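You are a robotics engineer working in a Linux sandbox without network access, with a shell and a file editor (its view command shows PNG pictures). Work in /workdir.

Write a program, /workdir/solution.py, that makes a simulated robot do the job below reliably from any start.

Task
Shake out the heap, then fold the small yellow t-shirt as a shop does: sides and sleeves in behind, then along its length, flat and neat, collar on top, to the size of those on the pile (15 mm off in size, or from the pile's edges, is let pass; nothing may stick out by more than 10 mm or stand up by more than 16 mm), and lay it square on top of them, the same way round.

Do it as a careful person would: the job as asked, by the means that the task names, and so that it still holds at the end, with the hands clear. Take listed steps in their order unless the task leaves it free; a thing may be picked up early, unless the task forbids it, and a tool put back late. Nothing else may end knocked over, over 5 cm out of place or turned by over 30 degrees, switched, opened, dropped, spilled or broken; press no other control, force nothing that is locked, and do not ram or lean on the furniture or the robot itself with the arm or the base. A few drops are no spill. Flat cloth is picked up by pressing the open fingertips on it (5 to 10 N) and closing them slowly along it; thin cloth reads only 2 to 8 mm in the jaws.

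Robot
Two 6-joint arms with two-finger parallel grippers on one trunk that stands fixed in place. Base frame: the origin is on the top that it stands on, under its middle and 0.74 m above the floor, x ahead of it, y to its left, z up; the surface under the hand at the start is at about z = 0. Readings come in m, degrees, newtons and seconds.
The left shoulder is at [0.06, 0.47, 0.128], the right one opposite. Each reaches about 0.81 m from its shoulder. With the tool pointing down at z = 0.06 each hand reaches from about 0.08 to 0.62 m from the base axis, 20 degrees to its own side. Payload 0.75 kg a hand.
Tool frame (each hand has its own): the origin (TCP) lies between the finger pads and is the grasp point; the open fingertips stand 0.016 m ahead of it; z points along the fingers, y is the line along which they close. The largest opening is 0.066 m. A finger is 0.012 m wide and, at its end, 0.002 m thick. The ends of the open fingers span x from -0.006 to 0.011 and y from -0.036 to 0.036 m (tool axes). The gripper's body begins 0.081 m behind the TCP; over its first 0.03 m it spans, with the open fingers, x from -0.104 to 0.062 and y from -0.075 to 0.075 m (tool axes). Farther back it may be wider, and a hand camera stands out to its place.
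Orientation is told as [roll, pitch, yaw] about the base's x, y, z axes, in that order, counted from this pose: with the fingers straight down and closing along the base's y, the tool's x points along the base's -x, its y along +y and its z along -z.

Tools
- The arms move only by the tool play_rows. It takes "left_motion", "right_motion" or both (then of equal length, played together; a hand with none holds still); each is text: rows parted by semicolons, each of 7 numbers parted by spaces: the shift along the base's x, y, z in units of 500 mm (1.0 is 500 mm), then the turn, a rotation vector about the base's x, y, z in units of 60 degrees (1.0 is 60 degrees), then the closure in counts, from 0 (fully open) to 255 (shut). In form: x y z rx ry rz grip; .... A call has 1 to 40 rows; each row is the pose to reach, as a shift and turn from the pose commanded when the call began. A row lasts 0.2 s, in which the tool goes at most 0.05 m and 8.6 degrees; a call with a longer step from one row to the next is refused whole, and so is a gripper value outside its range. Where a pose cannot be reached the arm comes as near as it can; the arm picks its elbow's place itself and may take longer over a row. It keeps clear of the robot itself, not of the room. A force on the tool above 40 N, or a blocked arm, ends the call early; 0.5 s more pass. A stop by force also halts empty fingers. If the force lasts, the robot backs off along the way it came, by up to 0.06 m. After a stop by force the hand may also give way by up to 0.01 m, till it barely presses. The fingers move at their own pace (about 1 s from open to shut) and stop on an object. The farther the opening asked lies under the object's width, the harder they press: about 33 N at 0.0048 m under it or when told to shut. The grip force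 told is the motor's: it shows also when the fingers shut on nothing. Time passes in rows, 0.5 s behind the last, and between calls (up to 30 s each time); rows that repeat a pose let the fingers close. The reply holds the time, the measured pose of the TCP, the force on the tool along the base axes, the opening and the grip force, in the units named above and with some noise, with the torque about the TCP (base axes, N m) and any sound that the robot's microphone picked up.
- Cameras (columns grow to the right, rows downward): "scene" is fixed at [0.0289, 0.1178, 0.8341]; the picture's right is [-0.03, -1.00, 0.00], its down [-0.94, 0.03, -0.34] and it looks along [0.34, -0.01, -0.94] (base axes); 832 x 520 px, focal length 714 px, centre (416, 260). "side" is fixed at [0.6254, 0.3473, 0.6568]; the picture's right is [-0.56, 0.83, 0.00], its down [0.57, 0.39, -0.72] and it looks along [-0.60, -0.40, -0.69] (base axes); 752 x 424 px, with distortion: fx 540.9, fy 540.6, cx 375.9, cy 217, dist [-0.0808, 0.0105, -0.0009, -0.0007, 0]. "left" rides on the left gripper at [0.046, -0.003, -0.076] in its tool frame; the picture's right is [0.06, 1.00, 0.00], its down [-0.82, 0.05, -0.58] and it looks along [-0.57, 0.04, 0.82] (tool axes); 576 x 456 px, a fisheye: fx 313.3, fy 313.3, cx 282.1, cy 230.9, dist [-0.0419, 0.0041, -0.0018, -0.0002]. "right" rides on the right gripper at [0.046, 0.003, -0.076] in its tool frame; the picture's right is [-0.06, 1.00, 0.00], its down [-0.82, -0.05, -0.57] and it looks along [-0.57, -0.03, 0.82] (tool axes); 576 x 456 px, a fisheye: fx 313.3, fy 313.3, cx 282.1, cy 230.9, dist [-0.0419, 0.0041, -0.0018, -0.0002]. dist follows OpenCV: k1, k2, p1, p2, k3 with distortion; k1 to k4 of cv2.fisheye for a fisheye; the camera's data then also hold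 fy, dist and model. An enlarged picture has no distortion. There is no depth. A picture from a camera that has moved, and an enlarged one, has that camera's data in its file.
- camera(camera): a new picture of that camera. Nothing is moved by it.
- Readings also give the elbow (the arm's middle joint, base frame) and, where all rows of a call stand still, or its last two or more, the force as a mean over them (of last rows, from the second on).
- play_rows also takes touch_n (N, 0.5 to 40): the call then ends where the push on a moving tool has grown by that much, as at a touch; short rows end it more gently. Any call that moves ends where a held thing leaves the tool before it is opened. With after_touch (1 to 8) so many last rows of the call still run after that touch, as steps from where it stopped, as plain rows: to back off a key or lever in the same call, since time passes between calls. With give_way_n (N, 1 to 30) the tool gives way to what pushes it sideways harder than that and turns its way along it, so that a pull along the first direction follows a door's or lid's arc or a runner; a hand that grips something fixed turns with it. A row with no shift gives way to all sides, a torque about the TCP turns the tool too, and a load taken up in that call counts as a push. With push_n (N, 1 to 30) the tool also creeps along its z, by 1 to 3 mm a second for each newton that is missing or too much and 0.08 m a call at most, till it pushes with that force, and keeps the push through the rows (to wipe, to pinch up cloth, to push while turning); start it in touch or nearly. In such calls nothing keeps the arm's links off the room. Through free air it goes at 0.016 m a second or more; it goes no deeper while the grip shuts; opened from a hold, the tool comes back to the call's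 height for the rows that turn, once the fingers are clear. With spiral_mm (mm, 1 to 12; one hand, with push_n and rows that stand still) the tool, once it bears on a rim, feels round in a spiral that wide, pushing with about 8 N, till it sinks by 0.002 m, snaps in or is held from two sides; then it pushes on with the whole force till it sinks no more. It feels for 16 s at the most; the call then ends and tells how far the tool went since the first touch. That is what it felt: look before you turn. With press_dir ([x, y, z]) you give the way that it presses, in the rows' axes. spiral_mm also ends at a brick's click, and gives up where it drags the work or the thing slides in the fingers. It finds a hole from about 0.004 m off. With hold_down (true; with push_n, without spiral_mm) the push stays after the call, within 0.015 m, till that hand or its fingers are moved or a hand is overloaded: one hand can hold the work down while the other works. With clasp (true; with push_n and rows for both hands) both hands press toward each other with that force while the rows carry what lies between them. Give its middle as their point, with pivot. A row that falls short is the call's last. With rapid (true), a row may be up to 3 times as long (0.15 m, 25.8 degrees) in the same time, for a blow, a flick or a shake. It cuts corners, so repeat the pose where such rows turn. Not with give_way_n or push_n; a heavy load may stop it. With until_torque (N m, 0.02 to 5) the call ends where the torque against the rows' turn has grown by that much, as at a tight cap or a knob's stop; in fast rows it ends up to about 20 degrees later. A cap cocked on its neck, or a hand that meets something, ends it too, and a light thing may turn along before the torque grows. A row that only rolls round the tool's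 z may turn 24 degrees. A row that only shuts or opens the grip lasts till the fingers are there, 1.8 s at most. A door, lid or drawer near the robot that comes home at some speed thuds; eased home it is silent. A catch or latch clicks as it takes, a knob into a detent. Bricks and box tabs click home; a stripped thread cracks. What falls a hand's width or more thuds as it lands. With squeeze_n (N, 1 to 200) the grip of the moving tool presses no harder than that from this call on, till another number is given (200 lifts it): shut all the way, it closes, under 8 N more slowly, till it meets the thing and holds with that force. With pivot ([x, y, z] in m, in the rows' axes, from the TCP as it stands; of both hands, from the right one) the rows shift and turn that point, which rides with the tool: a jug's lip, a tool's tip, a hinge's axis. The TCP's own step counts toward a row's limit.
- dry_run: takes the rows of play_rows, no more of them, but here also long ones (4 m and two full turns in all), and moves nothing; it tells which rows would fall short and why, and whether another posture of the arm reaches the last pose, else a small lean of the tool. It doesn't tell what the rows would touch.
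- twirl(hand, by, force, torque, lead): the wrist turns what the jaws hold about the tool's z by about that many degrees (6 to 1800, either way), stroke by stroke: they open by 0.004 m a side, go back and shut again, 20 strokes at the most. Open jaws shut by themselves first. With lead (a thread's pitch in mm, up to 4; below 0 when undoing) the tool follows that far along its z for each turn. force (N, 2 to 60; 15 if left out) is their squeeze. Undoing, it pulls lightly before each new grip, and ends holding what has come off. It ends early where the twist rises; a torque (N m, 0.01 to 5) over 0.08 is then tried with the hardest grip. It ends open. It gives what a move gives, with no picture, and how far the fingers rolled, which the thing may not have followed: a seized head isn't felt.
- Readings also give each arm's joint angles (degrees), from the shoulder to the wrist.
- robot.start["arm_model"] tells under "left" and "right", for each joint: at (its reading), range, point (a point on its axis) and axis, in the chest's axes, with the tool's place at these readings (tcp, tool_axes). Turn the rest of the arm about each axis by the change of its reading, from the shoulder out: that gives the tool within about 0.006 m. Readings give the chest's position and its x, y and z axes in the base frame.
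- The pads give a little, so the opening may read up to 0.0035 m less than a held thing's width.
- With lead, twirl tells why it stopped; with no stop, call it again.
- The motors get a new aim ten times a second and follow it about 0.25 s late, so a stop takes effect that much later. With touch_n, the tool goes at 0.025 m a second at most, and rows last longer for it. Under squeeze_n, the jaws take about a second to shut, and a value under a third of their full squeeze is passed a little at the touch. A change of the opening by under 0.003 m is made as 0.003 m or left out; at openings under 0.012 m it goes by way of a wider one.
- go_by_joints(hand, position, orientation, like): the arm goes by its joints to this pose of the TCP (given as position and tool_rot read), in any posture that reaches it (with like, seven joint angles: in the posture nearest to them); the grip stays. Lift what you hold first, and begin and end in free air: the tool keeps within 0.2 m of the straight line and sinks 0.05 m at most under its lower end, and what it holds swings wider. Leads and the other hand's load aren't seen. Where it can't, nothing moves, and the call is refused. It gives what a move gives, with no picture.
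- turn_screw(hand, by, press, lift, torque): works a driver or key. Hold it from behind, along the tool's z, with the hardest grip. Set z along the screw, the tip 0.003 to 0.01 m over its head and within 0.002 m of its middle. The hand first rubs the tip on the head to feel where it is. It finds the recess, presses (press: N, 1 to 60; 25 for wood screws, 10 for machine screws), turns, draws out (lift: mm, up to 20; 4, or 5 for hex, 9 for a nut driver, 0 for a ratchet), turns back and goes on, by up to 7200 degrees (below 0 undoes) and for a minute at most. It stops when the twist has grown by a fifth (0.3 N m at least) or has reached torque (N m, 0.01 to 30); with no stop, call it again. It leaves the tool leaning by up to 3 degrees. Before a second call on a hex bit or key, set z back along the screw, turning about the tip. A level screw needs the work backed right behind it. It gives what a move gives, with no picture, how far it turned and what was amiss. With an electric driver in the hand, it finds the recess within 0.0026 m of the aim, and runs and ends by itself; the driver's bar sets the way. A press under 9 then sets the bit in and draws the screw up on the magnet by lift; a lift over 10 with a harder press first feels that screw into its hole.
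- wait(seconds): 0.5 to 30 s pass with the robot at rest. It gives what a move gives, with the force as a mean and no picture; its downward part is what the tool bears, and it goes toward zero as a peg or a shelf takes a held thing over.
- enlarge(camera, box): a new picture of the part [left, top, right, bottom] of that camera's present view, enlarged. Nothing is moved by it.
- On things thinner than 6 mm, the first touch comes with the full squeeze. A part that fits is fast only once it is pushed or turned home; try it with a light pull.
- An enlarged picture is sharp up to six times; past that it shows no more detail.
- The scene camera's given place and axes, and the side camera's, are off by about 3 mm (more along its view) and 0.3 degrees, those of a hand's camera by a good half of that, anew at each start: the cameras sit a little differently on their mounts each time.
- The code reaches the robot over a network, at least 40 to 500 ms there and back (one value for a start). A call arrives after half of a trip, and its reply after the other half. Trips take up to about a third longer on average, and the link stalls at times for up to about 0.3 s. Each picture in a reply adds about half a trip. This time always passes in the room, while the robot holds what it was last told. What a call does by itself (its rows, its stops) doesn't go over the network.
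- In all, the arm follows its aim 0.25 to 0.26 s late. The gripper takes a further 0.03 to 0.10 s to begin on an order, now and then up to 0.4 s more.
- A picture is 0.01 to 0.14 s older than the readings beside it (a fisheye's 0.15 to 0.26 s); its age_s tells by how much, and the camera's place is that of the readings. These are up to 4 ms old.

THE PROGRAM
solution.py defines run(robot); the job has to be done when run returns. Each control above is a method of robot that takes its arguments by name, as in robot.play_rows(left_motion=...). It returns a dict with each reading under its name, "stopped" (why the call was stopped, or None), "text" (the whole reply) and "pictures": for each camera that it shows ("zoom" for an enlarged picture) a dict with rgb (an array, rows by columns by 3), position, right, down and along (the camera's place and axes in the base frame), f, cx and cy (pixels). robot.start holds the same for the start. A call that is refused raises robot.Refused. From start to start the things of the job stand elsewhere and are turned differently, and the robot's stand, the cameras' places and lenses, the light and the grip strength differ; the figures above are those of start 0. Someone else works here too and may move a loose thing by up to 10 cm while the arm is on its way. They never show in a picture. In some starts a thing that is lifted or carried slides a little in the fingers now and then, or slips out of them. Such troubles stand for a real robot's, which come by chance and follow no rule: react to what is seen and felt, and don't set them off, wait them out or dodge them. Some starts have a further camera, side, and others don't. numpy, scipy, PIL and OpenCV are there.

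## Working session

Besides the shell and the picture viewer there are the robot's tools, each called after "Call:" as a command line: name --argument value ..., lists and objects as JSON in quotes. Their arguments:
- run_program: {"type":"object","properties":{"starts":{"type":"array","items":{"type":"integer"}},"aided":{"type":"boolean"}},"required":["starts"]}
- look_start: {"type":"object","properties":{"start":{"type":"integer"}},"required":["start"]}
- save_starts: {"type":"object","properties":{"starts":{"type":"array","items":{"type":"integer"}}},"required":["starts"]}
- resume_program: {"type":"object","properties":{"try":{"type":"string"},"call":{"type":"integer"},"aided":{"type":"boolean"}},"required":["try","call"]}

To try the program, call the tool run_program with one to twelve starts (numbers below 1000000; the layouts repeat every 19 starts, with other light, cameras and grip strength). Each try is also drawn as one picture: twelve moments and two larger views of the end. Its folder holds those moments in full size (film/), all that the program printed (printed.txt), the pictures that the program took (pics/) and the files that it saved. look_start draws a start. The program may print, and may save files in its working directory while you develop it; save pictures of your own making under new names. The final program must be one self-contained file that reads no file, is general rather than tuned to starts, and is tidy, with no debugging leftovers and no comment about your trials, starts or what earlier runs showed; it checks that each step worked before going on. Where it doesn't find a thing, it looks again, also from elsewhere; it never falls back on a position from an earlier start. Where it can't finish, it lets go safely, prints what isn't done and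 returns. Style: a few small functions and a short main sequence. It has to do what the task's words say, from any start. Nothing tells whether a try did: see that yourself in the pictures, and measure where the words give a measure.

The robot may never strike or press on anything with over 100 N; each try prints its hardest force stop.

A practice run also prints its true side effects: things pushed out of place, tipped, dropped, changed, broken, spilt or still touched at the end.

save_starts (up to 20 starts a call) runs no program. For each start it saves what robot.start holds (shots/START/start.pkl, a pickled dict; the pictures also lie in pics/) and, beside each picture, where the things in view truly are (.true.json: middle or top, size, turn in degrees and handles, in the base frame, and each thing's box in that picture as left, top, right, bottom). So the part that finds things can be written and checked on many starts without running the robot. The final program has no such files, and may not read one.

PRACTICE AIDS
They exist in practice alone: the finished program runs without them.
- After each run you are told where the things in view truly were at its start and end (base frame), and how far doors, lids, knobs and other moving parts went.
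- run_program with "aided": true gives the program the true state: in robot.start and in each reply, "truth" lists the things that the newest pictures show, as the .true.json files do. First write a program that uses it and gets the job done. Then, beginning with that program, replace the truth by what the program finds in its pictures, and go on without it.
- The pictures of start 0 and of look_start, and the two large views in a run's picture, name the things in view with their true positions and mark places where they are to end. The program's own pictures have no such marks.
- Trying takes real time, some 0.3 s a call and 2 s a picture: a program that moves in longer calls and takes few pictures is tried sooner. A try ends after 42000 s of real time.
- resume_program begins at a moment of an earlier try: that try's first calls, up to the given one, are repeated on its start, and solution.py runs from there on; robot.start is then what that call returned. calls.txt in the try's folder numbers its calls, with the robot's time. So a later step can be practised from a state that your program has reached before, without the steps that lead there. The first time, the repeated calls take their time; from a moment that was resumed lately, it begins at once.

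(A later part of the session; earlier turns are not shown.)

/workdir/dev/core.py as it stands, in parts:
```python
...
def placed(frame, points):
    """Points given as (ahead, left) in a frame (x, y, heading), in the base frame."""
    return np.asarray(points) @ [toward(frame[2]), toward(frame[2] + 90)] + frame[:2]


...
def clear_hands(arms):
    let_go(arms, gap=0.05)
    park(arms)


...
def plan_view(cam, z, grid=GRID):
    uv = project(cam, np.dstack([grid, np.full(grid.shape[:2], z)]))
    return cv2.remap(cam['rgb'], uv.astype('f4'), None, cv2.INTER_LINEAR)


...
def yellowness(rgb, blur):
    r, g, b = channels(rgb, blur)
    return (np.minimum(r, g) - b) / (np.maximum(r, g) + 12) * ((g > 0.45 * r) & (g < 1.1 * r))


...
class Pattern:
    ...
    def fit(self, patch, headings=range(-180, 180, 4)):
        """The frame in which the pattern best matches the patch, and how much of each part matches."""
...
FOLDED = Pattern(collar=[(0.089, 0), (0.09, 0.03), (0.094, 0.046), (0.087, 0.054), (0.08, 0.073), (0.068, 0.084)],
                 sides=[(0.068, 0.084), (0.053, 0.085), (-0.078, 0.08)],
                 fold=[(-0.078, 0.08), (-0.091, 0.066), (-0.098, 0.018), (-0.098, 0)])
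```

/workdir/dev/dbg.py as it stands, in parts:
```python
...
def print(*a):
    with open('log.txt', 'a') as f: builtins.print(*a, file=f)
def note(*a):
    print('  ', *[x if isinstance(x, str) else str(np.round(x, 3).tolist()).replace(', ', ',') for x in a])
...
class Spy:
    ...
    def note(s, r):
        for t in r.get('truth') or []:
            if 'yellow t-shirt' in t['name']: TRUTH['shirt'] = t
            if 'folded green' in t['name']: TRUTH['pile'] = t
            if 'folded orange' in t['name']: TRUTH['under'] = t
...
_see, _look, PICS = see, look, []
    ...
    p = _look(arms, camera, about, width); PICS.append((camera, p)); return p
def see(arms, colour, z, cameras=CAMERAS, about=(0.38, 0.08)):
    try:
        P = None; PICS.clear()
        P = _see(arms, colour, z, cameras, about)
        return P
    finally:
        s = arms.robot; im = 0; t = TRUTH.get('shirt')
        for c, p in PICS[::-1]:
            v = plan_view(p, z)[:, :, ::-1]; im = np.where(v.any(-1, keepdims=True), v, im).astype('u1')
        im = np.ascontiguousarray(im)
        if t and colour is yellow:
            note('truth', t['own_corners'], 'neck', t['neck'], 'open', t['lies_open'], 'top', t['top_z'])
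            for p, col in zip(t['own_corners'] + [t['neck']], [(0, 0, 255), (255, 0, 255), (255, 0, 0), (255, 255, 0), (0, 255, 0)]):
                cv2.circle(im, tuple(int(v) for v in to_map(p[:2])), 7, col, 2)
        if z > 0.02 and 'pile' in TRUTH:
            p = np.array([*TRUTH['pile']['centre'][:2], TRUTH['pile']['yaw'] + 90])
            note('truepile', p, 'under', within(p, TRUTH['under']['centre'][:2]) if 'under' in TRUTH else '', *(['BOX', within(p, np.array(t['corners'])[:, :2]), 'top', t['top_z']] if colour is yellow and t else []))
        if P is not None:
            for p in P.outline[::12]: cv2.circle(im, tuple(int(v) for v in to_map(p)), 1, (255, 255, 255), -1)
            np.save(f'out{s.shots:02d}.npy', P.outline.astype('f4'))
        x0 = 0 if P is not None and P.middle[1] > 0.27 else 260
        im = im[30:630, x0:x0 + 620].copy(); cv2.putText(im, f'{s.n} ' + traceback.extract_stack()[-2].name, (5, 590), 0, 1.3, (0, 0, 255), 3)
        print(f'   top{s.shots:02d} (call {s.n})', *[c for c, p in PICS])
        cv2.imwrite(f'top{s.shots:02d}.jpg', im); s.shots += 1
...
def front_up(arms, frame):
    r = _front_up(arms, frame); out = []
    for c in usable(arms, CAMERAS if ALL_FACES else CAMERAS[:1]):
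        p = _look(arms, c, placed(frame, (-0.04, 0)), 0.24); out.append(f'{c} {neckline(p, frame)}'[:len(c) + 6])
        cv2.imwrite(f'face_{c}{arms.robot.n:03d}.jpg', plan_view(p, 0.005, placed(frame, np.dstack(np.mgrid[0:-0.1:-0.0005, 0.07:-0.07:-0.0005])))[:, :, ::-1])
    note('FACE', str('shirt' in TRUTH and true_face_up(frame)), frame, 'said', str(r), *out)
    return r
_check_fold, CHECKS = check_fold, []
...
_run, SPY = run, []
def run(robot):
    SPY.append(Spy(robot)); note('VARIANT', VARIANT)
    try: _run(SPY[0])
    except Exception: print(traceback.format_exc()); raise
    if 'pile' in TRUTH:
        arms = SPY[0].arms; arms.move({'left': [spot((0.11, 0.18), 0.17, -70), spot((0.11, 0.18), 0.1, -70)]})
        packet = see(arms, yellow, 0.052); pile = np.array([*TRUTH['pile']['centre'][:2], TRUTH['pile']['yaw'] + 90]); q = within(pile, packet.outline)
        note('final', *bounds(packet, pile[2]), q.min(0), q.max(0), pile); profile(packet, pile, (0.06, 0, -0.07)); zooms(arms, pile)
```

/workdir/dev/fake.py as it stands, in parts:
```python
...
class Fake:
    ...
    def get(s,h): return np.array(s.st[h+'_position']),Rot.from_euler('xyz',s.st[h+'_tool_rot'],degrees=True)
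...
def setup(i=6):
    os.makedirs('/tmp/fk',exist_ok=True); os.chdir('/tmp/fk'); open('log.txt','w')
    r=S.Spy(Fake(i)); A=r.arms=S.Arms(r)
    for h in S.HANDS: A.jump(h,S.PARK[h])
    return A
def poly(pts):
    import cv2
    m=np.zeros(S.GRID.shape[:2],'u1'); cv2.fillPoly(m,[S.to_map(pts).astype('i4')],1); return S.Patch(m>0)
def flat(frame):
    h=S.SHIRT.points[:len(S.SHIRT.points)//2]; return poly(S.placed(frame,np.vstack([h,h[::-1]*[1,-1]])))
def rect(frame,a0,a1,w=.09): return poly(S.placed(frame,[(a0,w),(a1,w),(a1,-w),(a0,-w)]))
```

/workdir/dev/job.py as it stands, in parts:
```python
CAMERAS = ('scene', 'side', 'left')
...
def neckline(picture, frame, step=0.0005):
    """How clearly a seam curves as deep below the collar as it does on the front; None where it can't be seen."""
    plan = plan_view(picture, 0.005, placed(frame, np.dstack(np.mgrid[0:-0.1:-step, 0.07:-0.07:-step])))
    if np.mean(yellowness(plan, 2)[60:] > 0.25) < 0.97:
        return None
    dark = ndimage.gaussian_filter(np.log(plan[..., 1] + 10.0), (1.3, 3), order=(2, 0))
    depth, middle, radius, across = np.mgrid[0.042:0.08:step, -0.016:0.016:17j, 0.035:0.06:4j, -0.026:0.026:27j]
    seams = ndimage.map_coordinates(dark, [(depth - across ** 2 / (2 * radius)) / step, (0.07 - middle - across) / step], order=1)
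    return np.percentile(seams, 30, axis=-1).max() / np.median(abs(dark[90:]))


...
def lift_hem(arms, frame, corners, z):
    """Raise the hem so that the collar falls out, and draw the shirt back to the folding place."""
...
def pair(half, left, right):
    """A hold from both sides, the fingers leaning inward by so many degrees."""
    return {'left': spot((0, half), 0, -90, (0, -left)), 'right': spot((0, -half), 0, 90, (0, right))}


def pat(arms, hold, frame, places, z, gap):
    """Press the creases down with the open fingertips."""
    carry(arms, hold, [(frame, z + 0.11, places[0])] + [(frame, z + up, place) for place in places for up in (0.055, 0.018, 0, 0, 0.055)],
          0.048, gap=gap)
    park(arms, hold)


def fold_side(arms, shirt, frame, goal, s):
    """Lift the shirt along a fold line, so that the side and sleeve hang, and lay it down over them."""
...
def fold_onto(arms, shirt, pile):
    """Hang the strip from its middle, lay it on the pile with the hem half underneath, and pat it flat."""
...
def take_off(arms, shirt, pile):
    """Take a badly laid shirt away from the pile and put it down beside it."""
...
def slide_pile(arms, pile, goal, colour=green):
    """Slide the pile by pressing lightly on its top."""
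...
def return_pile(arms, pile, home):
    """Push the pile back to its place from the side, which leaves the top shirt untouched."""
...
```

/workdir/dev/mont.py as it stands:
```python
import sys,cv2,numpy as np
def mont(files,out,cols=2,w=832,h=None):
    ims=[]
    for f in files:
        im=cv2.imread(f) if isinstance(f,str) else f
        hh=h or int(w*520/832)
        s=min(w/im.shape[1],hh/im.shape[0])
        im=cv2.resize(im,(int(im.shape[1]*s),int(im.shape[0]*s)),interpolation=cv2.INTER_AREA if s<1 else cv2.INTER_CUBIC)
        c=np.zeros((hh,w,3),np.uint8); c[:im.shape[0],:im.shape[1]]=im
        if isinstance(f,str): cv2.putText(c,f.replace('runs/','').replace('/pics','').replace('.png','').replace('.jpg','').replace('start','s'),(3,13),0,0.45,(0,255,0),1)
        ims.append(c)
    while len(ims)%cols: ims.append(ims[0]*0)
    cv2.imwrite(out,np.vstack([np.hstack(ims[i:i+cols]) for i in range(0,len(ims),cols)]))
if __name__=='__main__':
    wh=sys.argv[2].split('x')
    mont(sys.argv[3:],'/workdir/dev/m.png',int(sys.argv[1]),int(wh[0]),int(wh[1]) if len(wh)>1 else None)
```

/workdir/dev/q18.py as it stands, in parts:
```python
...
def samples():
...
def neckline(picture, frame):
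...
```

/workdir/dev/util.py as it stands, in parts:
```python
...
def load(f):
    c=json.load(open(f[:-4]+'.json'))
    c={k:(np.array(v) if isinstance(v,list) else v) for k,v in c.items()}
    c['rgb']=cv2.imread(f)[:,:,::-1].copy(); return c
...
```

```bash
cd /workdir/dev; cat > k3.py <<'EOF'
from fake import *
import glob,json
A=setup(2); S.SPY.append(A.robot)
f=np.array([.65,.06,2]); S.lift_hem(A,f,{'left':np.array((-.367,.127)),'right':np.array((-.367,-.11))},.38)
g=np.array([.515,-.0,0]); st=np.array([.32,-.004,0])
real_see=S.see
S.see=lambda *a,**k: rect(st,-.195,.195,.075)
S.fold_side(A,flat(S.FLAT),S.FLAT,g,-1); S.fold_side(A,flat(g),g,g,1)
S.pat(A,S.pair(.055,24,24),st,[(a,0) for a in (0.125, 0.045, -0.035, -0.11, -0.162)],.002,.043)
p=np.array([.315,.19,3])
S.fold_onto(A,rect(st,-.195,.195,.075),p)
S.take_off(A,rect(p,-.1,.1,.09),p); S.take_off(A,rect(st,-.195,.195,.075),p)
S._check_fold(rect(p,-.1,.1,.09),p)
for ab in [(0.38,.08),(.475,.045),(.3,-.1),(.43,.5)]: S._look(A,'left',ab)
H=[[0.339,0.412,-35],[0.398,0.424,26],[0.3,0.453,-12],[0.417,0.479,1],[0.416,0.441,-32],[0.434,0.466,-24],[0.347,0.374,23],[0.396,0.43,30]]
def see(a,c,z,cams,about):
    h=S.FOLDED.points[:len(S.FOLDED.points)//2]; S._look(a,'left',about); return poly(S.placed(np.array(about),np.vstack([h,h[::-1]*[1,-1]])))
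S.see=see
for h in H:
    S.return_pile(A,np.array([.315,.19,0]),np.array(h)); S.clear_hands(A)
    S.slide_pile(A,np.array([.315,.19,0]),np.array(h)); S.slide_pile(A,np.array(h),np.array([.315,.19,0]))
print(''.join(l for l in open('log.txt') if '!!' in l or 'return [' in l or 'check' in l), A.reading['time_s'])
EOF
python3 k3.py; cat > q20.py <<'EOF'
from q18 import *
for n,t,fr,z in sorted(samples(),key=lambda x:x[1]): print(n,t,S.neckline(z,fr),end='; ')
EOF
python3 q20.py
```

```text
   check 0.003 0.002 0.0 0.145
   return [0.315,0.19,0.0] [0.339,0.412,-35.0] -27.0 -0.028 0.221
   return [0.34,0.412,-32.313] [0.339,0.412,-35.0] -10.687 -0.0 -0.001
   return [0.315,0.19,0.0] [0.398,0.424,26.0] 18.0 0.119 0.218
   return [0.316,0.259,-1.811] [0.398,0.424,26.0] 19.811 0.105 0.152
   return [0.421,0.256,-1.778] [0.398,0.424,26.0] 19.778 0.001 0.17
   return [0.399,0.425,12.677] [0.398,0.424,26.0] 5.323 -0.001 -0.0
   return [0.315,0.19,0.0] [0.3,0.453,-12.0] -4.0 -0.024 0.262
   return [0.301,0.454,-8.661] [0.3,0.453,-12.0] -11.339 -0.001 -0.001
   return [0.315,0.19,0.0] [0.417,0.479,1.0] -7.0 0.084 0.295
   return [0.316,0.335,-2.22] [0.417,0.479,1.0] -4.78 0.089 0.151
   return [0.406,0.332,-1.869] [0.417,0.479,1.0] -5.044 -0.0 0.147
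   return [0.418,0.48,-11.548] [0.417,0.479,1.0] 4.548 -0.001 -0.001
   return [0.315,0.19,0.0] [0.416,0.441,-32.0] -40.0 0.009 0.27
   return [0.417,0.441,-45.044] [0.416,0.441,-32.0] 5.044 -0.0 -0.001
   return [0.315,0.19,0.0] [0.434,0.466,-24.0] -32.0 0.038 0.298
   return [0.316,0.339,-1.827] [0.434,0.466,-24.0] -30.173 0.076 0.156
   return [0.393,0.337,-1.557] [0.434,0.466,-24.0] -30.443 0.002 0.136
   return [0.435,0.466,-31.452] [0.434,0.466,-24.0] -0.548 -0.001 -0.001
   return [0.315,0.19,0.0] [0.347,0.374,23.0] 15.0 0.056 0.178
   return [0.372,0.19,-0.06] [0.347,0.374,23.0] 15.325 0.0 0.185
   return [0.348,0.374,10.007] [0.347,0.374,23.0] 4.993 -0.001 -0.0
   return [0.315,0.19,0.0] [0.396,0.43,30.0] 22.0 0.125 0.22
   return [0.316,0.261,-1.811] [0.396,0.43,30.0] 23.811 0.109 0.153
   return [0.425,0.258,-1.751] [0.396,0.43,30.0] 23.751 0.002 0.175
   return [0.397,0.431,16.737] [0.396,0.43,30.0] 5.263 -0.001 -0.0
 834.0999999999998
015 17 False None; 015 480 False 0.47460917763449734; 015 500 False None; 015 603 False 0.5525638427948265; 015 603 False 0.8240316426223626; 015 680 False 0.4501245883963362; 016 2084 False 0.7783455229522406; 017 1900 False 0.44106332647067736; 018 1900 False 0.5924408090003443; 018 2084 False None; 015 17 True None; 015 460 True 11.215734935303264; 015 480 True 9.049594246958069; 015 500 True None; 015 521 True 10.75196347836188; 015 562 True 8.817189792510053; 015 582 True 10.798757197221489; 015 603 True 11.060881906238933; 015 664 True 8.44793726568894; 015 680 True 10.613174287500389; 015 77009 True None; 016 1941 True None; 016 1983 True 11.832100497624179; 016 2064 True 11.906175899038056; 016 2127 True 11.593022558870748; 017 1941 True 12.441419738682361; 017 1961 True 10.845405598890043; 017 1983 True 10.64921794236539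; 017 2003 True 10.944773148788805; 017 2043 True 10.83340979147969; 017 2064 True 11.146241945898781; 017 2106 True 2.5075847260579063; 017 2127 True 8.289549674883826; 017 460 True 10.157208495433617; 017 521 True 9.909961424922784; 018 1941 True 11.886531103514377; 018 1961 True 10.109783291656345; 018 1983 True 10.106771390670817; 018 2003 True 11.329348949980007; 018 2043 True 9.103427642280248; 018 2064 True 10.848924879025226; 018 2106 True 11.765602388346863; 018 2127 True 9.163481759291221; 
```

```bash
cd /workdir/dev; cat > q21.py <<'EOF'
from fake import *
import glob,json,time
for s in sorted(int(d.split('/')[-1]) for d in glob.glob('/workdir/shots/*')):
    A=setup(s); T=[t for c in ('scene','side') for f in glob.glob(f'/workdir/shots/{s}/**/*{c}*.true.json',recursive=True) for t in (lambda j: j if isinstance(j,list) else j.get('things'))(json.load(open(f))) if 'green t' in t['name']]
    out=[s]
    for col,z in (S.yellow,.004),(S.green,.03):
        S.PICS.clear(); t0=time.time()
        try:
            P=S._see(A,col,z,S.CAMERAS[:2]); out+=[len(S.PICS),round(P.area,3)]
            if col is S.green and T:
                fr,m=S.FOLDED.fit(P,range(-56,57,4)); out+=[np.round((fr-[*T[0]['centre'][:2],T[0]['yaw']+90])*[1000,1000,1]).astype(int).tolist(),round(np.mean(list(m.values())),2)]
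        except S.Mishap as e: out+=['none']
    print(*out,end=' | ')
EOF
python3 q21.py
```

```text
0 1 0.028 1 0.024 [-9, 3, -3] 0.78 | 1 1 0.028 1 0.025 [3, -4, 1] 0.79 | 2 1 0.029 1 0.024 [-3, 7, -2] 0.77 | 3 1 0.027 1 0.029 [-1, -5, -1] 0.99 | 4 1 0.029 1 0.019 [-52, 0, -49] 0.37 | 5 1 0.03 1 0.03 [4, 9, 0] 1.0 | 6 1 0.029 1 0.03 [1, -1, 0] 1.0 | 7 1 0.026 1 0.029 [-3, 4, 1] 0.95 | 8 1 0.028 1 0.018 [-3, -5, -1] 0.57 | 9 1 0.03 1 0.03 [-3, 1, 1] 1.0 | 10 1 0.03 1 0.023 [-8, 0, -90] 0.64 | 11 1 0.029 2 0.014 [-7, 3, -2] 0.43 | 12 1 0.03 1 0.03 [-5, -7, 0] 1.0 | 13 1 0.028 1 0.016 [-2, 4, -1] 0.6 | 14 1 0.029 1 0.009 [-122, -20, 28] 0.29 | 15 1 0.029 1 0.018 [-6, 1, -2] 0.61 | 16 1 0.03 1 0.003 [-204, 685, 43] 0.27 | 17 1 0.029 2 0.02 [2, -10, 0] 0.54 | 18 1 0.027 1 0.03 [2, -1, 0] 1.0 | 19 1 0.03 2 0.021 [-8, -4, 0] 0.73 | 20 1 0.026 1 0.02 [-9, -6, -1] 0.56 | 21 1 0.028 1 0.03 [-1, 4, 0] 1.0 | 100 1 0.029 1 0.03 [-1, -5, 0] 1.0 | 101 1 0.029 1 0.026 [3, -2, 2] 0.78 | 102 1 0.03 1 0.029 [9, 2, 0] 0.99 | 460 1 0.028 1 0.016 [-20, -2, -90] 0.4 | 480 1 0.029 1 0.013 [-89, -56, 17] 0.42 | 500 1 0.028 2 0.01 [-59, -66, 72] 0.22 | 521 1 0.027 1 0.007 [-108, -83, 54] 0.29 | 562 1 0.03 1 0.014 [-7, 4, -2] 0.5 | 582 1 0.026 1 0.03 [7, 8, 0] 1.0 | 603 1 0.03 1 0.019 [-4, -9, 0] 0.58 | 664 1 0.026 1 0.03 [-5, 2, 0] 1.0 | 680 1 0.027 1 0.03 [-1, 5, 0] 1.0 | 1003 1 0.022 1 0.03 [4, 6, 0] 1.0 | 1004 1 0.03 1 0.02 [-4, -4, 0] 0.6 | 1005 1 0.029 1 0.029 [-2, 4, 1] 0.88 | 1900 1 0.03 1 0.015 [-2, 4, -2] 0.48 | 1920 1 0.029 2 0.013 [-177, 754, 57] 0.4 | 1941 1 0.028 1 0.029 [-1, 6, 0] 0.94 | 1961 1 0.028 1 0.011 [-75, -307, -87] 0.39 | 1983 1 0.027 2 0.029 [2, -1, 0] 1.0 | 2003 1 0.028 1 0.028 [-2, -4, -1] 0.88 | 2043 1 0.027 1 0.014 [-13, -9, -89] 0.41 | 2064 1 0.03 1 0.03 [-4, 5, 0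] 1.0 | 2084 1 0.028 2 0.009 [-7, 5, -6] 0.47 | 2106 1 0.031 1 0.024 [-105, 772, 54] 0.56 | 2127 1 0.029 1 0.03 [-6, -4, 1] 1.0 | 5006 1 0.026 1 0.03 [7, -1, 1] 1.0 | 5007 1 0.028 1 0.019 [-56, -7, -60] 0.46 | 5008 1 0.029 1 0.03 [0, 2, 0] 1.0 | 77009 2 0.03 2 0.025 [0, -4, -1] 0.74 | 77010 1 0.028 1 0.028 [4, -6, 0] 0.93 | 77011 1 0.03 1 0.022 [-5, -5, 1] 0.76 | 300012 1 0.024 2 0.03 [-1, -3, -1] 1.0 | 300013 1 0.028 1 0.03 [-3, 2, -1] 1.0 | 900014 1 0.028 1 0.03 [-1, -3, -1] 1.0 | 900015 1 0.029 1 0.022 [-11, 2, -89] 0.55 | 900016 1 0.024 1 0.029 [0, 0, 0] 0.95 | 
```

```bash
cd /workdir/dev; cat > q20.py <<'EOF'
from q18 import *
ims=[]
for n,t,fr,z in sorted(samples(),key=lambda x:x[1]):
    plan=S.plan_view(z,0.005,S.placed(fr,np.dstack(np.mgrid[0:-0.1:-.0005,0.07:-0.07:-.0005]))); y=S.yellowness(plan,2)[60:]
    if S.neckline(z,fr) is None: print(n,t,np.mean(y>.25).round(2),np.percentile(y,[3,50]).round(2)); ims.append(plan[:,:,::-1])
mont(ims,'m.png',4,280,200)
EOF
python3 q20.py
```

```text
015 17 False 0.94 [0.  0.5]
015 500 False 0.96 [0.   0.49]
018 2084 False 0.97 [0.24 0.51]
015 17 True 0.93 [0.  0.5]
015 500 True 0.96 [0.   0.48]
015 77009 True 0.35 [0. 0.]
016 1941 True 0.97 [0.24 0.5 ]
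```

View /workdir/dev/m.png

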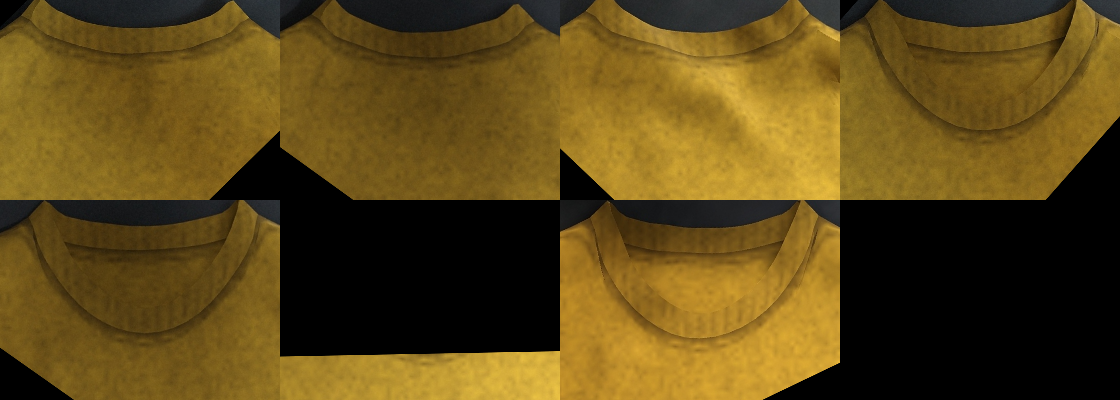

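```bash
cd /workdir; sed -i 's/yellowness(plan, 2)\[60:\] > 0.25) < 0.97/yellowness(plan, 2)[70:160, 60:220] > 0.25) < 0.98/; s/placed(frame, (-0.04, 0)), 0.24)/placed(frame, (-0.05, 0)), 0.24)/' dev/job.py dev/dbg.py
python3 - <<'EOF'
s=open('/workdir/dev/dbg.py').read()
s=s.replace('''about=(0.38, 0.08)):
    try:''','''about=(0.38, 0.08)):
    if arms.reading['time_s'] > CAP and traceback.extract_stack()[-2].name == 'shake_out': raise TimeoutError
    try:''').replace('''    except Exception: print(trace''','''    except TimeoutError: return note('CAPPED')
    except Exception: print(trace''')
open('/workdir/dev/dbg.py','w').write(s)
EOF
cat > dev/v6.py <<'EOF'

LIMIT, CAP, ALL_FACES = 300, 480, True
FORCE = START in (3807, 3829)
VARIANT = [int(FORCE)]
EOF
cat dev/core.py dev/job.py dev/dbg.py dev/v6.py > solution.py; cd dev; cat > q20.py <<'EOF'
from q18 import *
for n,t,fr,z in sorted(samples(),key=lambda x:x[1]): print(str(t)[0],str(S.neckline(z,fr))[:4],end='; ')
EOF
python3 q20.py; python3 -c "
for s in [3807,3829,1920,77009,3843,3863,3887,3909,3929,3950,3952,3987]: print(s,s%19,end='; ')"
```

```text
F 0.54; F 0.47; F 0.58; F 0.55; F 0.82; F 0.45; F 0.77; F 0.44; F 0.59; F 0.29; T 11.8; T 11.2; T 9.04; T 10.5; T 10.7; T 8.81; T 10.7; T 11.0; T 8.44; T 10.6; T None; T 11.5; T 11.8; T 11.9; T 11.5; T 12.4; T 10.8; T 10.6; T 10.9; T 10.8; T 11.1; T 2.50; T 8.28; T 10.1; T 9.90; T 11.8; T 10.1; T 10.1; T 11.3; T 9.10; T 10.8; T 11.7; T 9.16; 3807 7; 3829 10; 1920 1; 77009 2; 3843 5; 3863 6; 3887 11; 3909 14; 3929 15; 3950 17; 3952 0; 3987 16; 
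```

Call:
run_program --starts '[3807,3829,1920,77009,3843,3863,3887,3909,3929,3950,3952,3987]' --aided true

```text
start 3807: the program ran to its end; ended at 490 s after 209 calls; force stops 0; side effects: none; picture: runs/020_start3807/film.png
truly, at the start (base frame, m): small yellow t-shirt middle [0.337, 0.096, 0.023], its own corners (two of the hem, then the upper outer ends) [[0.302, 0.012, 0.002], [0.391, 0.035, 0.015], [0.441, 0.091, 0.01], [0.234, 0.125, 0.001]], the middle of its top edge [0.426, 0.164, 0.013], 24% lying open; lens fluid bottle middle [0.345, -0.217, 0.037], turned -90.0 degrees; white dropper nozzle middle [0.275, -0.217, 0.014], turned 90.0 degrees; folded green t-shirt middle [0.415, 0.385, 0.03], turned -104.0 degrees; blue dropper cap middle [0.21, -0.217, 0.01], turned 90.0 degrees; folded orange t-shirt middle [0.42, 0.389, 0.01], turned -106.0 degrees; green tray middle [0.515, -0.31, 0.011], turned -90.0 degrees; red cloth middle [0.301, -0.399, 0.017], its own corners [[0.217, -0.335, 0.01], [0.269, -0.381, 0.001], [0.283, -0.527, 0.001], [0.404, -0.385, 0.001]], 29% lying open
truly, at the end (base frame, m): small yellow t-shirt middle [0.422, 0.382, 0.053], its own corners (two of the hem, then the upper outer ends) [[0.538, 0.427, 0.034], [0.497, 0.313, 0.046], [0.466, 0.37, 0.057], [0.463, 0.371, 0.061]], the middle of its top edge [0.507, 0.355, 0.042], 28% lying open; blue dropper cap middle [0.21, -0.217, 0.01], turned 90.0 degrees; white dropper nozzle middle [0.275, -0.217, 0.014], turned 90.0 degrees; lens fluid bottle middle [0.345, -0.217, 0.037], turned -90.0 degrees; red cloth middle [0.301, -0.399, 0.017], its own corners [[0.217, -0.335, 0.01], [0.269, -0.381, 0.001], [0.283, -0.527, 0.001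], [0.404, -0.385, 0.001]], 29% lying open; green tray middle [0.515, -0.31, 0.011], turned -90.0 degrees; folded green t-shirt middle [0.421, 0.387, 0.03], turned -106.0 degrees; folded orange t-shirt middle [0.423, 0.389, 0.01], turned -108.0 degrees; nylon glide ring middle [0.12, -0.645, 0.006], turned 90.0 degrees

start 3829: the program ran to its end; ended at 623 s after 267 calls; force stops 0; side effects: none; picture: runs/020_start3829/film.png
truly, at the start (base frame, m): small yellow t-shirt middle [0.345, 0.106, 0.023], its own corners (two of the hem, then the upper outer ends) [[0.421, 0.056, 0.002], [0.414, 0.148, 0.015], [0.369, 0.206, 0.01], [0.296, 0.01, 0.001]], the middle of its top edge [0.294, 0.205, 0.013], 24% lying open; lens fluid bottle middle [0.345, -0.217, 0.037], turned -90.0 degrees; white dropper nozzle middle [0.275, -0.217, 0.014], turned 90.0 degrees; blue dropper cap middle [0.21, -0.217, 0.01], turned 90.0 degrees; folded green t-shirt middle [0.396, 0.43, 0.03], turned -60.0 degrees; folded orange t-shirt middle [0.397, 0.437, 0.01], turned -62.0 degrees; green tray middle [0.515, -0.31, 0.011], turned -90.0 degrees; red cloth middle [0.301, -0.399, 0.017], its own corners [[0.217, -0.335, 0.01], [0.269, -0.381, 0.001], [0.283, -0.527, 0.001], [0.404, -0.385, 0.001]], 29% lying open
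truly, at the end (base frame, m): small yellow t-shirt middle [0.393, 0.419, 0.053], its own corners (two of the hem, then the upper outer ends) [[0.467, 0.494, 0.046], [0.473, 0.435, 0.053], [0.43, 0.464, 0.054], [0.443, 0.392, 0.055]], the middle of its top edge [0.478, 0.464, 0.045], 27% lying open; blue dropper cap middle [0.21, -0.217, 0.01], turned 90.0 degrees; white dropper nozzle middle [0.275, -0.217, 0.014], turned 90.0 degrees; red cloth middle [0.301, -0.399, 0.017], its own corners [[0.217, -0.335, 0.01], [0.269, -0.381, 0.001], [0.283, -0.527, 0.001], [0.404, -0.385, 0.001]], 29% lying open; lens fluid bottle middle [0.345, -0.217, 0.037], turned -90.0 degrees; green tray middle [0.515, -0.31, 0.011], turned -90.0 degrees; folded green t-shirt middle [0.393, 0.421, 0.03], turned -69.0 degrees; folded orange t-shirt middle [0.394, 0.43, 0.01], turned -71.0 degrees; nylon glide ring middle [0.12, -0.645, 0.006], turned 90.0 degrees

start 1920: the program ran to its end; ended at 628 s after 294 calls; force stops 0; side effects: none; picture: runs/020_start1920/film.png
truly, at the start (base frame, m): small yellow t-shirt middle [0.339, 0.095, 0.025], its own corners (two of the hem, then the upper outer ends) [[0.325, 0.123, 0.001], [0.249, 0.149, 0.002], [0.296, 0.164, 0.005], [0.379, 0.049, 0.008]], the middle of its top edge [0.332, 0.203, 0.002], 25% lying open; lens fluid bottle middle [0.345, -0.217, 0.037], turned -90.0 degrees; white dropper nozzle middle [0.275, -0.217, 0.014], turned 90.0 degrees; blue dropper cap middle [0.21, -0.217, 0.01], turned 90.0 degrees; green tray middle [0.515, -0.31, 0.011], turned -90.0 degrees; folded green t-shirt middle [0.355, 0.475, 0.03], turned -114.0 degrees; red cloth middle [0.301, -0.399, 0.017],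 its own corners [[0.217, -0.335, 0.01], [0.269, -0.381, 0.001], [0.283, -0.527, 0.001], [0.403, -0.385, 0.001]], 29% lying open; folded orange t-shirt middle [0.358, 0.477, 0.01], turned -116.0 degrees
truly, at the end (base frame, m): small yellow t-shirt middle [0.384, 0.471, 0.051], its own corners (two of the hem, then the upper outer ends) [[0.499, 0.508, 0.037], [0.447, 0.355, 0.035], [0.455, 0.421, 0.046], [0.39, 0.416, 0.054]], the middle of its top edge [0.478, 0.465, 0.044], 29% lying open; blue dropper cap middle [0.21, -0.217, 0.01], turned 90.0 degrees; white dropper nozzle middle [0.275, -0.217, 0.014], turned 90.0 degrees; red cloth middle [0.301, -0.399, 0.017], its own corners [[0.217, -0.335, 0.01], [0.269, -0.381, 0.001], [0.283, -0.527, 0.001], [0.403, -0.385, 0.001]], 29% lying open; lens fluid bottle middle [0.345, -0.217, 0.037], turned -90.0 degrees; green tray middle [0.515, -0.31, 0.011], turned -90.0 degrees; folded green t-shirt middle [0.382, 0.478, 0.03], turned -109.0 degrees; folded orange t-shirt middle [0.384, 0.476, 0.01], turned -109.0 degrees

start 77009: the program ran to its end; ended at 500 s after 222 calls; force stops 0; side effects: none; picture: runs/020_start77009/film.png
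truly, at the start (base frame, m): small yellow t-shirt middle [0.345, 0.106, 0.023], its own corners (two of the hem, then the upper outer ends) [[0.421, 0.055, 0.002], [0.414, 0.147, 0.014], [0.37, 0.206, 0.01], [0.296, 0.01, 0.001]], the middle of its top edge [0.294, 0.205, 0.013], 24% lying open; lens fluid bottle middle [0.345, -0.217, 0.037], turned -90.0 degrees; white dropper nozzle middle [0.275, -0.217, 0.014], turned 90.0 degrees; blue dropper cap middle [0.21, -0.217, 0.01], turned 90.0 degrees; folded green t-shirt middle [0.373, 0.451, 0.03], turned -103.0 degrees; folded orange t-shirt middle [0.377, 0.454, 0.01], turned -105.0 degrees; green tray middle [0.515, -0.31, 0.011], turned -90.0 degrees; red cloth middle [0.301, -0.399, 0.017], its own corners [[0.217, -0.335, 0.01], [0.269, -0.381, 0.001], [0.283, -0.527, 0.001], [0.403, -0.385, 0.001]], 29% lying open
truly, at the end (base frame, m): small yellow t-shirt middle [0.338, 0.04, 0.005], its own corners (two of the hem, then the upper outer ends) [[0.145, 0.197, 0.002], [0.14, -0.079, 0.002], [0.43, -0.069, 0.001], [0.408, 0.209, 0.001]], the middle of its top edge [0.511, 0.022, 0.005], 90% lying open; folded green t-shirt middle [0.373, 0.451, 0.03], turned -103.0 degrees; blue dropper cap middle [0.21, -0.217, 0.01], turned 90.0 degrees; folded orange t-shirt middle [0.377, 0.454, 0.01], turned -105.0 degrees; white dropper nozzle middle [0.275, -0.217, 0.014], turned 90.0 degrees; red cloth middle [0.301, -0.399, 0.017], its own corners [[0.217, -0.335, 0.01], [0.269, -0.381, 0.001], [0.283, -0.527, 0.001], [0.403, -0.385, 0.001]], 29% lying open; lens fluid bottle middle [0.345, -0.217, 0.037], turned -90.0 degrees; green tray middle [0.515, -0.31, 0.011], turned -90.0 degrees

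start 3843: the program ran to its end; ended at 509 s after 202 calls; force stops 0; side effects: none; picture: runs/020_start3843/film.png
truly, at the start (base frame, m): small yellow t-shirt middle [0.337, 0.094, 0.025], its own corners (two of the hem, then the upper outer ends) [[0.328, 0.124, 0.001], [0.258, 0.164, 0.002], [0.307, 0.17, 0.005], [0.368, 0.042, 0.008]], the middle of its top edge [0.35, 0.201, 0.002], 25% lying open; folded green t-shirt middle [0.328, 0.386, 0.03], turned -65.0 degrees; lens fluid bottle middle [0.345, -0.217, 0.037], turned -90.0 degrees; folded orange t-shirt middle [0.33, 0.396, 0.01], turned -68.0 degrees; white dropper nozzle middle [0.275, -0.217, 0.014], turned 90.0 degrees; blue dropper cap middle [0.21, -0.217, 0.01], turned 90.0 degrees; green tray middle [0.515, -0.31, 0.011], turned -90.0 degrees; red cloth middle [0.301, -0.399, 0.017], its own corners [[0.217, -0.335, 0.01], [0.269, -0.381, 0.001], [0.283, -0.527, 0.001], [0.403, -0.385, 0.001]], 29% lying open
truly, at the end (base frame, m): small yellow t-shirt middle [0.429, 0.059, 0.005], its own corners (two of the hem, then the upper outer ends) [[0.249, 0.201, 0.008], [0.255, -0.075, 0.002], [0.525, -0.158, 0.015], [0.521, 0.277, 0.013]], the middle of its top edge [0.43, 0.06, 0.013], 73% lying open; folded green t-shirt middle [0.328, 0.386, 0.03], turned -65.0 degrees; blue dropper cap middle [0.21, -0.217, 0.01], turned 90.0 degrees; folded orange t-shirt middle [0.33, 0.396, 0.01], turned -68.0 degrees; white dropper nozzle middle [0.275, -0.217, 0.014], turned 90.0 degrees; red cloth middle [0.301, -0.399, 0.017], its own corners [[0.217, -0.335, 0.01], [0.269, -0.381, 0.001], [0.283, -0.527, 0.001], [0.403, -0.385, 0.001]], 29% lying open; lens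 fluid bottle middle [0.345, -0.217, 0.037], turned -90.0 degrees; green tray middle [0.515, -0.31, 0.011], turned -90.0 degrees; nylon glide ring middle [0.12, -0.645, 0.006], turned 90.0 degrees

start 3863: the program ran to its end; ended at 408 s after 180 calls; force stops 0; side effects: none; picture: runs/020_start3863/film.png
truly, at the start (base frame, m): small yellow t-shirt middle [0.329, 0.113, 0.023], its own corners (two of the hem, then the upper outer ends) [[0.326, 0.204, 0.002], [0.255, 0.145, 0.014], [0.233, 0.074, 0.01], [0.435, 0.128, 0.001]], the middle of its top edge [0.277, 0.014, 0.013], 24% lying open; folded green t-shirt middle [0.3, 0.453, 0.03], turned -103.0 degrees; lens fluid bottle middle [0.345, -0.217, 0.037], turned -90.0 degrees; folded orange t-shirt middle [0.305, 0.457, 0.01], turned -105.0 degrees; white dropper nozzle middle [0.275, -0.217, 0.014], turned 90.0 degrees; blue dropper cap middle [0.21, -0.217, 0.01], turned 90.0 degrees; green tray middle [0.515, -0.31, 0.011], turned -90.0 degrees; red cloth middle [0.301, -0.399, 0.017], its own corners [[0.217, -0.335, 0.01], [0.269, -0.381, 0.001], [0.283, -0.527, 0.001], [0.403, -0.385, 0.001]], 29% lying open
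truly, at the end (base frame, m): small yellow t-shirt middle [0.301, 0.454, 0.053], its own corners (two of the hem, then the upper outer ends) [[0.407, 0.498, 0.047], [0.356, 0.407, 0.045], [0.358, 0.425, 0.045], [0.37, 0.424, 0.042]], the middle of its top edge [0.394, 0.423, 0.042], 30% lying open; blue dropper cap middle [0.21, -0.217, 0.01], turned 90.0 degrees; white dropper nozzle middle [0.275, -0.217, 0.014], turned 90.0 degrees; red cloth middle [0.301, -0.399, 0.017], its own corners [[0.217, -0.335, 0.01], [0.269, -0.381, 0.001], [0.283, -0.527, 0.001], [0.403, -0.385, 0.001]], 29% lying open; lens fluid bottle middle [0.345, -0.217, 0.037], turned -90.0 degrees; folded green t-shirt middle [0.308, 0.455, 0.03], turned -107.0 degrees; folded orange t-shirt middle [0.311, 0.455, 0.01], turned -109.0 degrees; green tray middle [0.515, -0.31, 0.011], turned -90.0 degrees; nylon glide ring middle [0.12, -0.645, 0.006], turned 90.0 degrees

start 3887: the program ran to its end; ended at 666 s after 277 calls; force stops 0; side effects: none; picture: runs/020_start3887/film.png
truly, at the start (base frame, m): small yellow t-shirt middle [0.342, 0.114, 0.025], its own corners (two of the hem, then the upper outer ends) [[0.325, 0.087, 0.001], [0.343, 0.009, 0.002], [0.305, 0.041, 0.005], [0.359, 0.172, 0.008]], the middle of its top edge [0.253, 0.052, 0.002], 25% lying open; lens fluid bottle middle [0.345, -0.217, 0.037], turned -90.0 degrees; white dropper nozzle middle [0.275, -0.217, 0.014], turned 90.0 degrees; blue dropper cap middle [0.21, -0.217, 0.01], turned 90.0 degrees; folded green t-shirt middle [0.332, 0.452, 0.03], turned -101.0 degrees; folded orange t-shirt middle [0.336, 0.455, 0.01], turned -104.0 degrees; red cloth middle [0.301, -0.399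, 0.017], its own corners [[0.217, -0.335, 0.01], [0.269, -0.381, 0.001], [0.283, -0.527, 0.001], [0.403, -0.385, 0.001]], 29% lying open; green tray middle [0.515, -0.31, 0.011], turned -90.0 degrees
truly, at the end (base frame, m): small yellow t-shirt middle [0.339, 0.463, 0.052], its own corners (two of the hem, then the upper outer ends) [[0.429, 0.492, 0.045], [0.431, 0.429, 0.046], [0.393, 0.472, 0.046], [0.38, 0.439, 0.059]], the middle of its top edge [0.432, 0.446, 0.047], 28% lying open; blue dropper cap middle [0.21, -0.217, 0.01], turned 90.0 degrees; white dropper nozzle middle [0.275, -0.217, 0.014], turned 90.0 degrees; red cloth middle [0.301, -0.399, 0.017], its own corners [[0.217, -0.335, 0.01], [0.269, -0.381, 0.001], [0.283, -0.527, 0.001], [0.403, -0.385, 0.001]], 29% lying open; lens fluid bottle middle [0.345, -0.217, 0.037], turned -90.0 degrees; folded green t-shirt middle [0.342, 0.466, 0.03], turned -96.0 degrees; folded orange t-shirt middle [0.347, 0.466, 0.01], turned -95.0 degrees; green tray middle [0.515, -0.31, 0.011], turned -90.0 degrees

start 3909: the program ran to its end; ended at 282 s after 128 calls; force stops 0; side effects: none; picture: runs/020_start3909/film.png
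truly, at the start (base frame, m): small yellow t-shirt middle [0.326, 0.101, 0.023], its own corners (two of the hem, then the upper outer ends) [[0.237, 0.119, 0.002], [0.278, 0.036, 0.014], [0.341, -0.001, 0.01], [0.335, 0.208, 0.001]], the middle of its top edge [0.411, 0.028, 0.013], 24% lying open; lens fluid bottle middle [0.345, -0.217, 0.037], turned -90.0 degrees; white dropper nozzle middle [0.275, -0.217, 0.014], turned 90.0 degrees; blue dropper cap middle [0.21, -0.217, 0.01], turned 90.0 degrees; folded green t-shirt middle [0.318, 0.465, 0.03], turned -102.0 degrees; folded orange t-shirt middle [0.322, 0.469, 0.01], turned -105.0 degrees; green tray middle [0.515, -0.31, 0.011], turned -90.0 degrees; red cloth middle [0.301, -0.399, 0.017], its own corners [[0.217, -0.335, 0.01], [0.269, -0.381, 0.001], [0.283, -0.527, 0.001], [0.404, -0.385, 0.001]], 29% lying open
truly, at the end (base frame, m): small yellow t-shirt middle [0.332, 0.466, 0.052], its own corners (two of the hem, then the upper outer ends) [[0.433, 0.521, 0.042], [0.415, 0.402, 0.048], [0.398, 0.496, 0.047], [0.369, 0.428, 0.055]], the middle of its top edge [0.423, 0.451, 0.042], 27% lying open; blue dropper cap middle [0.21, -0.217, 0.01], turned 90.0 degrees; white dropper nozzle middle [0.275, -0.217, 0.014], turned 90.0 degrees; red cloth middle [0.301, -0.399, 0.017], its own corners [[0.217, -0.335, 0.01], [0.269, -0.381, 0.001], [0.283, -0.527, 0.001], [0.404, -0.385, 0.001]], 29% lying open; lens fluid bottle middle [0.345, -0.217, 0.037], turned -90.0 degrees; folded green t-shirt middle [0.324, 0.469, 0.03], turned -96.0 degrees; green tray middle [0.515, -0.31, 0.011], turned -90.0 degrees; folded orange t-shirt middle [0.329, 0.471, 0.01], turned -97.0 degrees; nylon glide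 ring middle [0.12, -0.645, 0.006], turned 90.0 degrees

start 3929: the program ran to its end; ended at 539 s after 212 calls; force stops 0; side effects: none; picture: runs/020_start3929/film.png
truly, at the start (base frame, m): small yellow t-shirt middle [0.338, 0.114, 0.023], its own corners (two of the hem, then the upper outer ends) [[0.414, 0.165, 0.002], [0.327, 0.194, 0.014], [0.255, 0.176, 0.01], [0.407, 0.032, 0.001]], the middle of its top edge [0.227, 0.106, 0.013], 24% lying open; lens fluid bottle middle [0.345, -0.217, 0.037], turned -90.0 degrees; white dropper nozzle middle [0.275, -0.217, 0.014], turned 90.0 degrees; folded green t-shirt middle [0.385, 0.462, 0.03], turned -105.0 degrees; blue dropper cap middle [0.21, -0.217, 0.01], turned 90.0 degrees; folded orange t-shirt middle [0.389, 0.466, 0.01], turned -107.0 degrees; green tray middle [0.515, -0.31, 0.011], turned -90.0 degrees; red cloth middle [0.301, -0.399, 0.017], its own corners [[0.217, -0.335, 0.01], [0.269, -0.381, 0.001], [0.283, -0.527, 0.001], [0.404, -0.385, 0.001]], 29% lying open
truly, at the end (base frame, m): small yellow t-shirt middle [0.443, 0.071, 0.007], its own corners (two of the hem, then the upper outer ends) [[0.554, 0.256, 0.009], [0.401, 0.108, 0.002], [0.544, -0.152, 0.009], [0.255, 0.181, 0.005]], the middle of its top edge [0.342, -0.04, 0.003], 68% lying open; folded green t-shirt middle [0.381, 0.457, 0.03], turned -105.0 degrees; blue dropper cap middle [0.21, -0.217, 0.01], turned 90.0 degrees; folded orange t-shirt middle [0.385, 0.46, 0.01], turned -108.0 degrees; white dropper nozzle middle [0.275, -0.217, 0.014], turned 90.0 degrees; red cloth middle [0.301, -0.399, 0.017], its own corners [[0.217, -0.335, 0.01], [0.269, -0.381, 0.001], [0.283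, -0.527, 0.001], [0.404, -0.385, 0.001]], 29% lying open; lens fluid bottle middle [0.345, -0.217, 0.037], turned -90.0 degrees; green tray middle [0.515, -0.31, 0.011], turned -90.0 degrees

start 3950: the program ran to its end; ended at 268 s after 131 calls; force stops 0; side effects: none; picture: runs/020_start3950/film.png
truly, at the start (base frame, m): small yellow t-shirt middle [0.326, 0.099, 0.025], its own corners (two of the hem, then the upper outer ends) [[0.35, 0.119, 0.001], [0.359, 0.199, 0.002], [0.384, 0.156, 0.005], [0.29, 0.05, 0.008]], the middle of its top edge [0.43, 0.129, 0.002], 25% lying open; folded green t-shirt middle [0.347, 0.374, 0.03], turned -67.0 degrees; folded orange t-shirt middle [0.349, 0.385, 0.01], turned -70.0 degrees; lens fluid bottle middle [0.345, -0.217, 0.037], turned -90.0 degrees; white dropper nozzle middle [0.275, -0.217, 0.014], turned 90.0 degrees; blue dropper cap middle [0.21, -0.217, 0.01], turned 90.0 degrees; green tray middle [0.515, -0.31, 0.011], turned -90.0 degrees; red cloth middle [0.301, -0.399, 0.017], its own corners [[0.217, -0.335, 0.01], [0.269, -0.381, 0.001], [0.283, -0.527, 0.001], [0.404, -0.385, 0.001]], 29% lying open
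truly, at the end (base frame, m): small yellow t-shirt middle [0.352, 0.364, 0.053], its own corners (two of the hem, then the upper outer ends) [[0.415, 0.436, 0.045], [0.443, 0.371, 0.046], [0.391, 0.43, 0.049], [0.389, 0.33, 0.054]], the middle of its top edge [0.443, 0.401, 0.041], 26% lying open; blue dropper cap middle [0.21, -0.217, 0.01], turned 90.0 degrees; white dropper nozzle middle [0.275, -0.217, 0.014], turned 90.0 degrees; red cloth middle [0.301, -0.399, 0.017], its own corners [[0.217, -0.335, 0.01], [0.269, -0.381, 0.001], [0.283, -0.527, 0.001], [0.404, -0.385, 0.001]], 29% lying open; lens fluid bottle middle [0.345, -0.217, 0.037], turned -90.0 degrees; folded green t-shirt middle [0.348, 0.374, 0.03], turned -66.0 degrees; folded orange t-shirt middle [0.347, 0.381, 0.01], turned -67.0 degrees; green tray middle [0.515, -0.31, 0.011], turned -90.0 degrees

start 3952: the program ran to its end; ended at 561 s after 280 calls; force stops 0; side effects: none; picture: runs/020_start3952/film.png
truly, at the start (base frame, m): small yellow t-shirt middle [0.334, 0.095, 0.023], its own corners (two of the hem, then the upper outer ends) [[0.269, 0.031, 0.002], [0.36, 0.019, 0.014], [0.426, 0.051, 0.01], [0.25, 0.163, 0.001]], the middle of its top edge [0.441, 0.124, 0.013], 24% lying open; lens fluid bottle middle [0.345, -0.217, 0.037], turned -90.0 degrees; white dropper nozzle middle [0.275, -0.217, 0.014], turned 90.0 degrees; blue dropper cap middle [0.21, -0.217, 0.01], turned 90.0 degrees; folded green t-shirt middle [0.339, 0.412, 0.03], turned -125.0 degrees; folded orange t-shirt middle [0.34, 0.416, 0.01], turned -128.0 degrees; red cloth middle [0.301, -0.399, 0.017], its own corners [[0.217, -0.335, 0.01], [0.269, -0.381, 0.001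], [0.283, -0.527, 0.001], [0.403, -0.385, 0.001]], 29% lying open; green tray middle [0.515, -0.31, 0.011], turned -90.0 degrees
truly, at the end (base frame, m): small yellow t-shirt middle [0.331, 0.407, 0.053], its own corners (two of the hem, then the upper outer ends) [[0.431, 0.415, 0.044], [0.383, 0.349, 0.046], [0.379, 0.378, 0.049], [0.352, 0.377, 0.056]], the middle of its top edge [0.426, 0.37, 0.042], 28% lying open; blue dropper cap middle [0.21, -0.217, 0.01], turned 90.0 degrees; white dropper nozzle middle [0.275, -0.217, 0.014], turned 90.0 degrees; red cloth middle [0.301, -0.399, 0.017], its own corners [[0.217, -0.335, 0.01], [0.269, -0.381, 0.001], [0.283, -0.527, 0.001], [0.403, -0.385, 0.001]], 29% lying open; lens fluid bottle middle [0.345, -0.217, 0.037], turned -90.0 degrees; folded green t-shirt middle [0.338, 0.412, 0.03], turned -116.0 degrees; folded orange t-shirt middle [0.33, 0.417, 0.01], turned -121.0 degrees; green tray middle [0.515, -0.31, 0.011], turned -90.0 degrees; nylon glide ring middle [0.12, -0.645, 0.006], turned 90.0 degrees

start 3987: the program ran to its end; ended at 498 s after 205 calls; force stops 0; side effects: none; picture: runs/020_start3987/film.png
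truly, at the start (base frame, m): small yellow t-shirt middle [0.346, 0.108, 0.025], its own corners (two of the hem, then the upper outer ends) [[0.316, 0.096, 0.001], [0.286, 0.022, 0.002], [0.274, 0.07, 0.005], [0.394, 0.146, 0.008]], the middle of its top edge [0.237, 0.109, 0.002], 25% lying open; lens fluid bottle middle [0.345, -0.217, 0.037], turned -90.0 degrees; white dropper nozzle middle [0.275, -0.217, 0.014], turned 90.0 degrees; blue dropper cap middle [0.21, -0.217, 0.01], turned 90.0 degrees; folded green t-shirt middle [0.434, 0.466, 0.03], turned -114.0 degrees; folded orange t-shirt middle [0.437, 0.467, 0.01], turned -117.0 degrees; green tray middle [0.515, -0.31, 0.011], turned -90.0 degrees; red cloth middle [0.301, -0.399, 0.017], its own corners [[0.217, -0.335, 0.01], [0.269, -0.381, 0.001], [0.283, -0.527, 0.001], [0.404, -0.385, 0.001]], 29% lying open
truly, at the end (base frame, m): small yellow t-shirt middle [0.322, 0.039, 0.004], its own corners (two of the hem, then the upper outer ends) [[0.128, -0.114, 0.002], [0.138, 0.146, 0.002], [0.419, 0.173, 0.001], [0.417, -0.114, 0.001]], the middle of its top edge [0.496, 0.048, 0.002], 93% lying open; blue dropper cap middle [0.21, -0.217, 0.01], turned 90.0 degrees; white dropper nozzle middle [0.275, -0.217, 0.014], turned 90.0 degrees; folded green t-shirt middle [0.43, 0.464, 0.03], turned -113.0 degrees; red cloth middle [0.301, -0.399, 0.017], its own corners [[0.217, -0.335, 0.01], [0.269, -0.381, 0.001], [0.283, -0.527, 0.001], [0.404, -0.385, 0.001]], 29% lying open; lens fluid bottle middle [0.345, -0.217, 0.037], turned -90.0 degrees; folded orange t-shirt middle [0.433, 0.466, 0.01], turned -116.0 degrees; green tray middle [0.515, -0.31, 0.011], turned -90.0 degrees
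```

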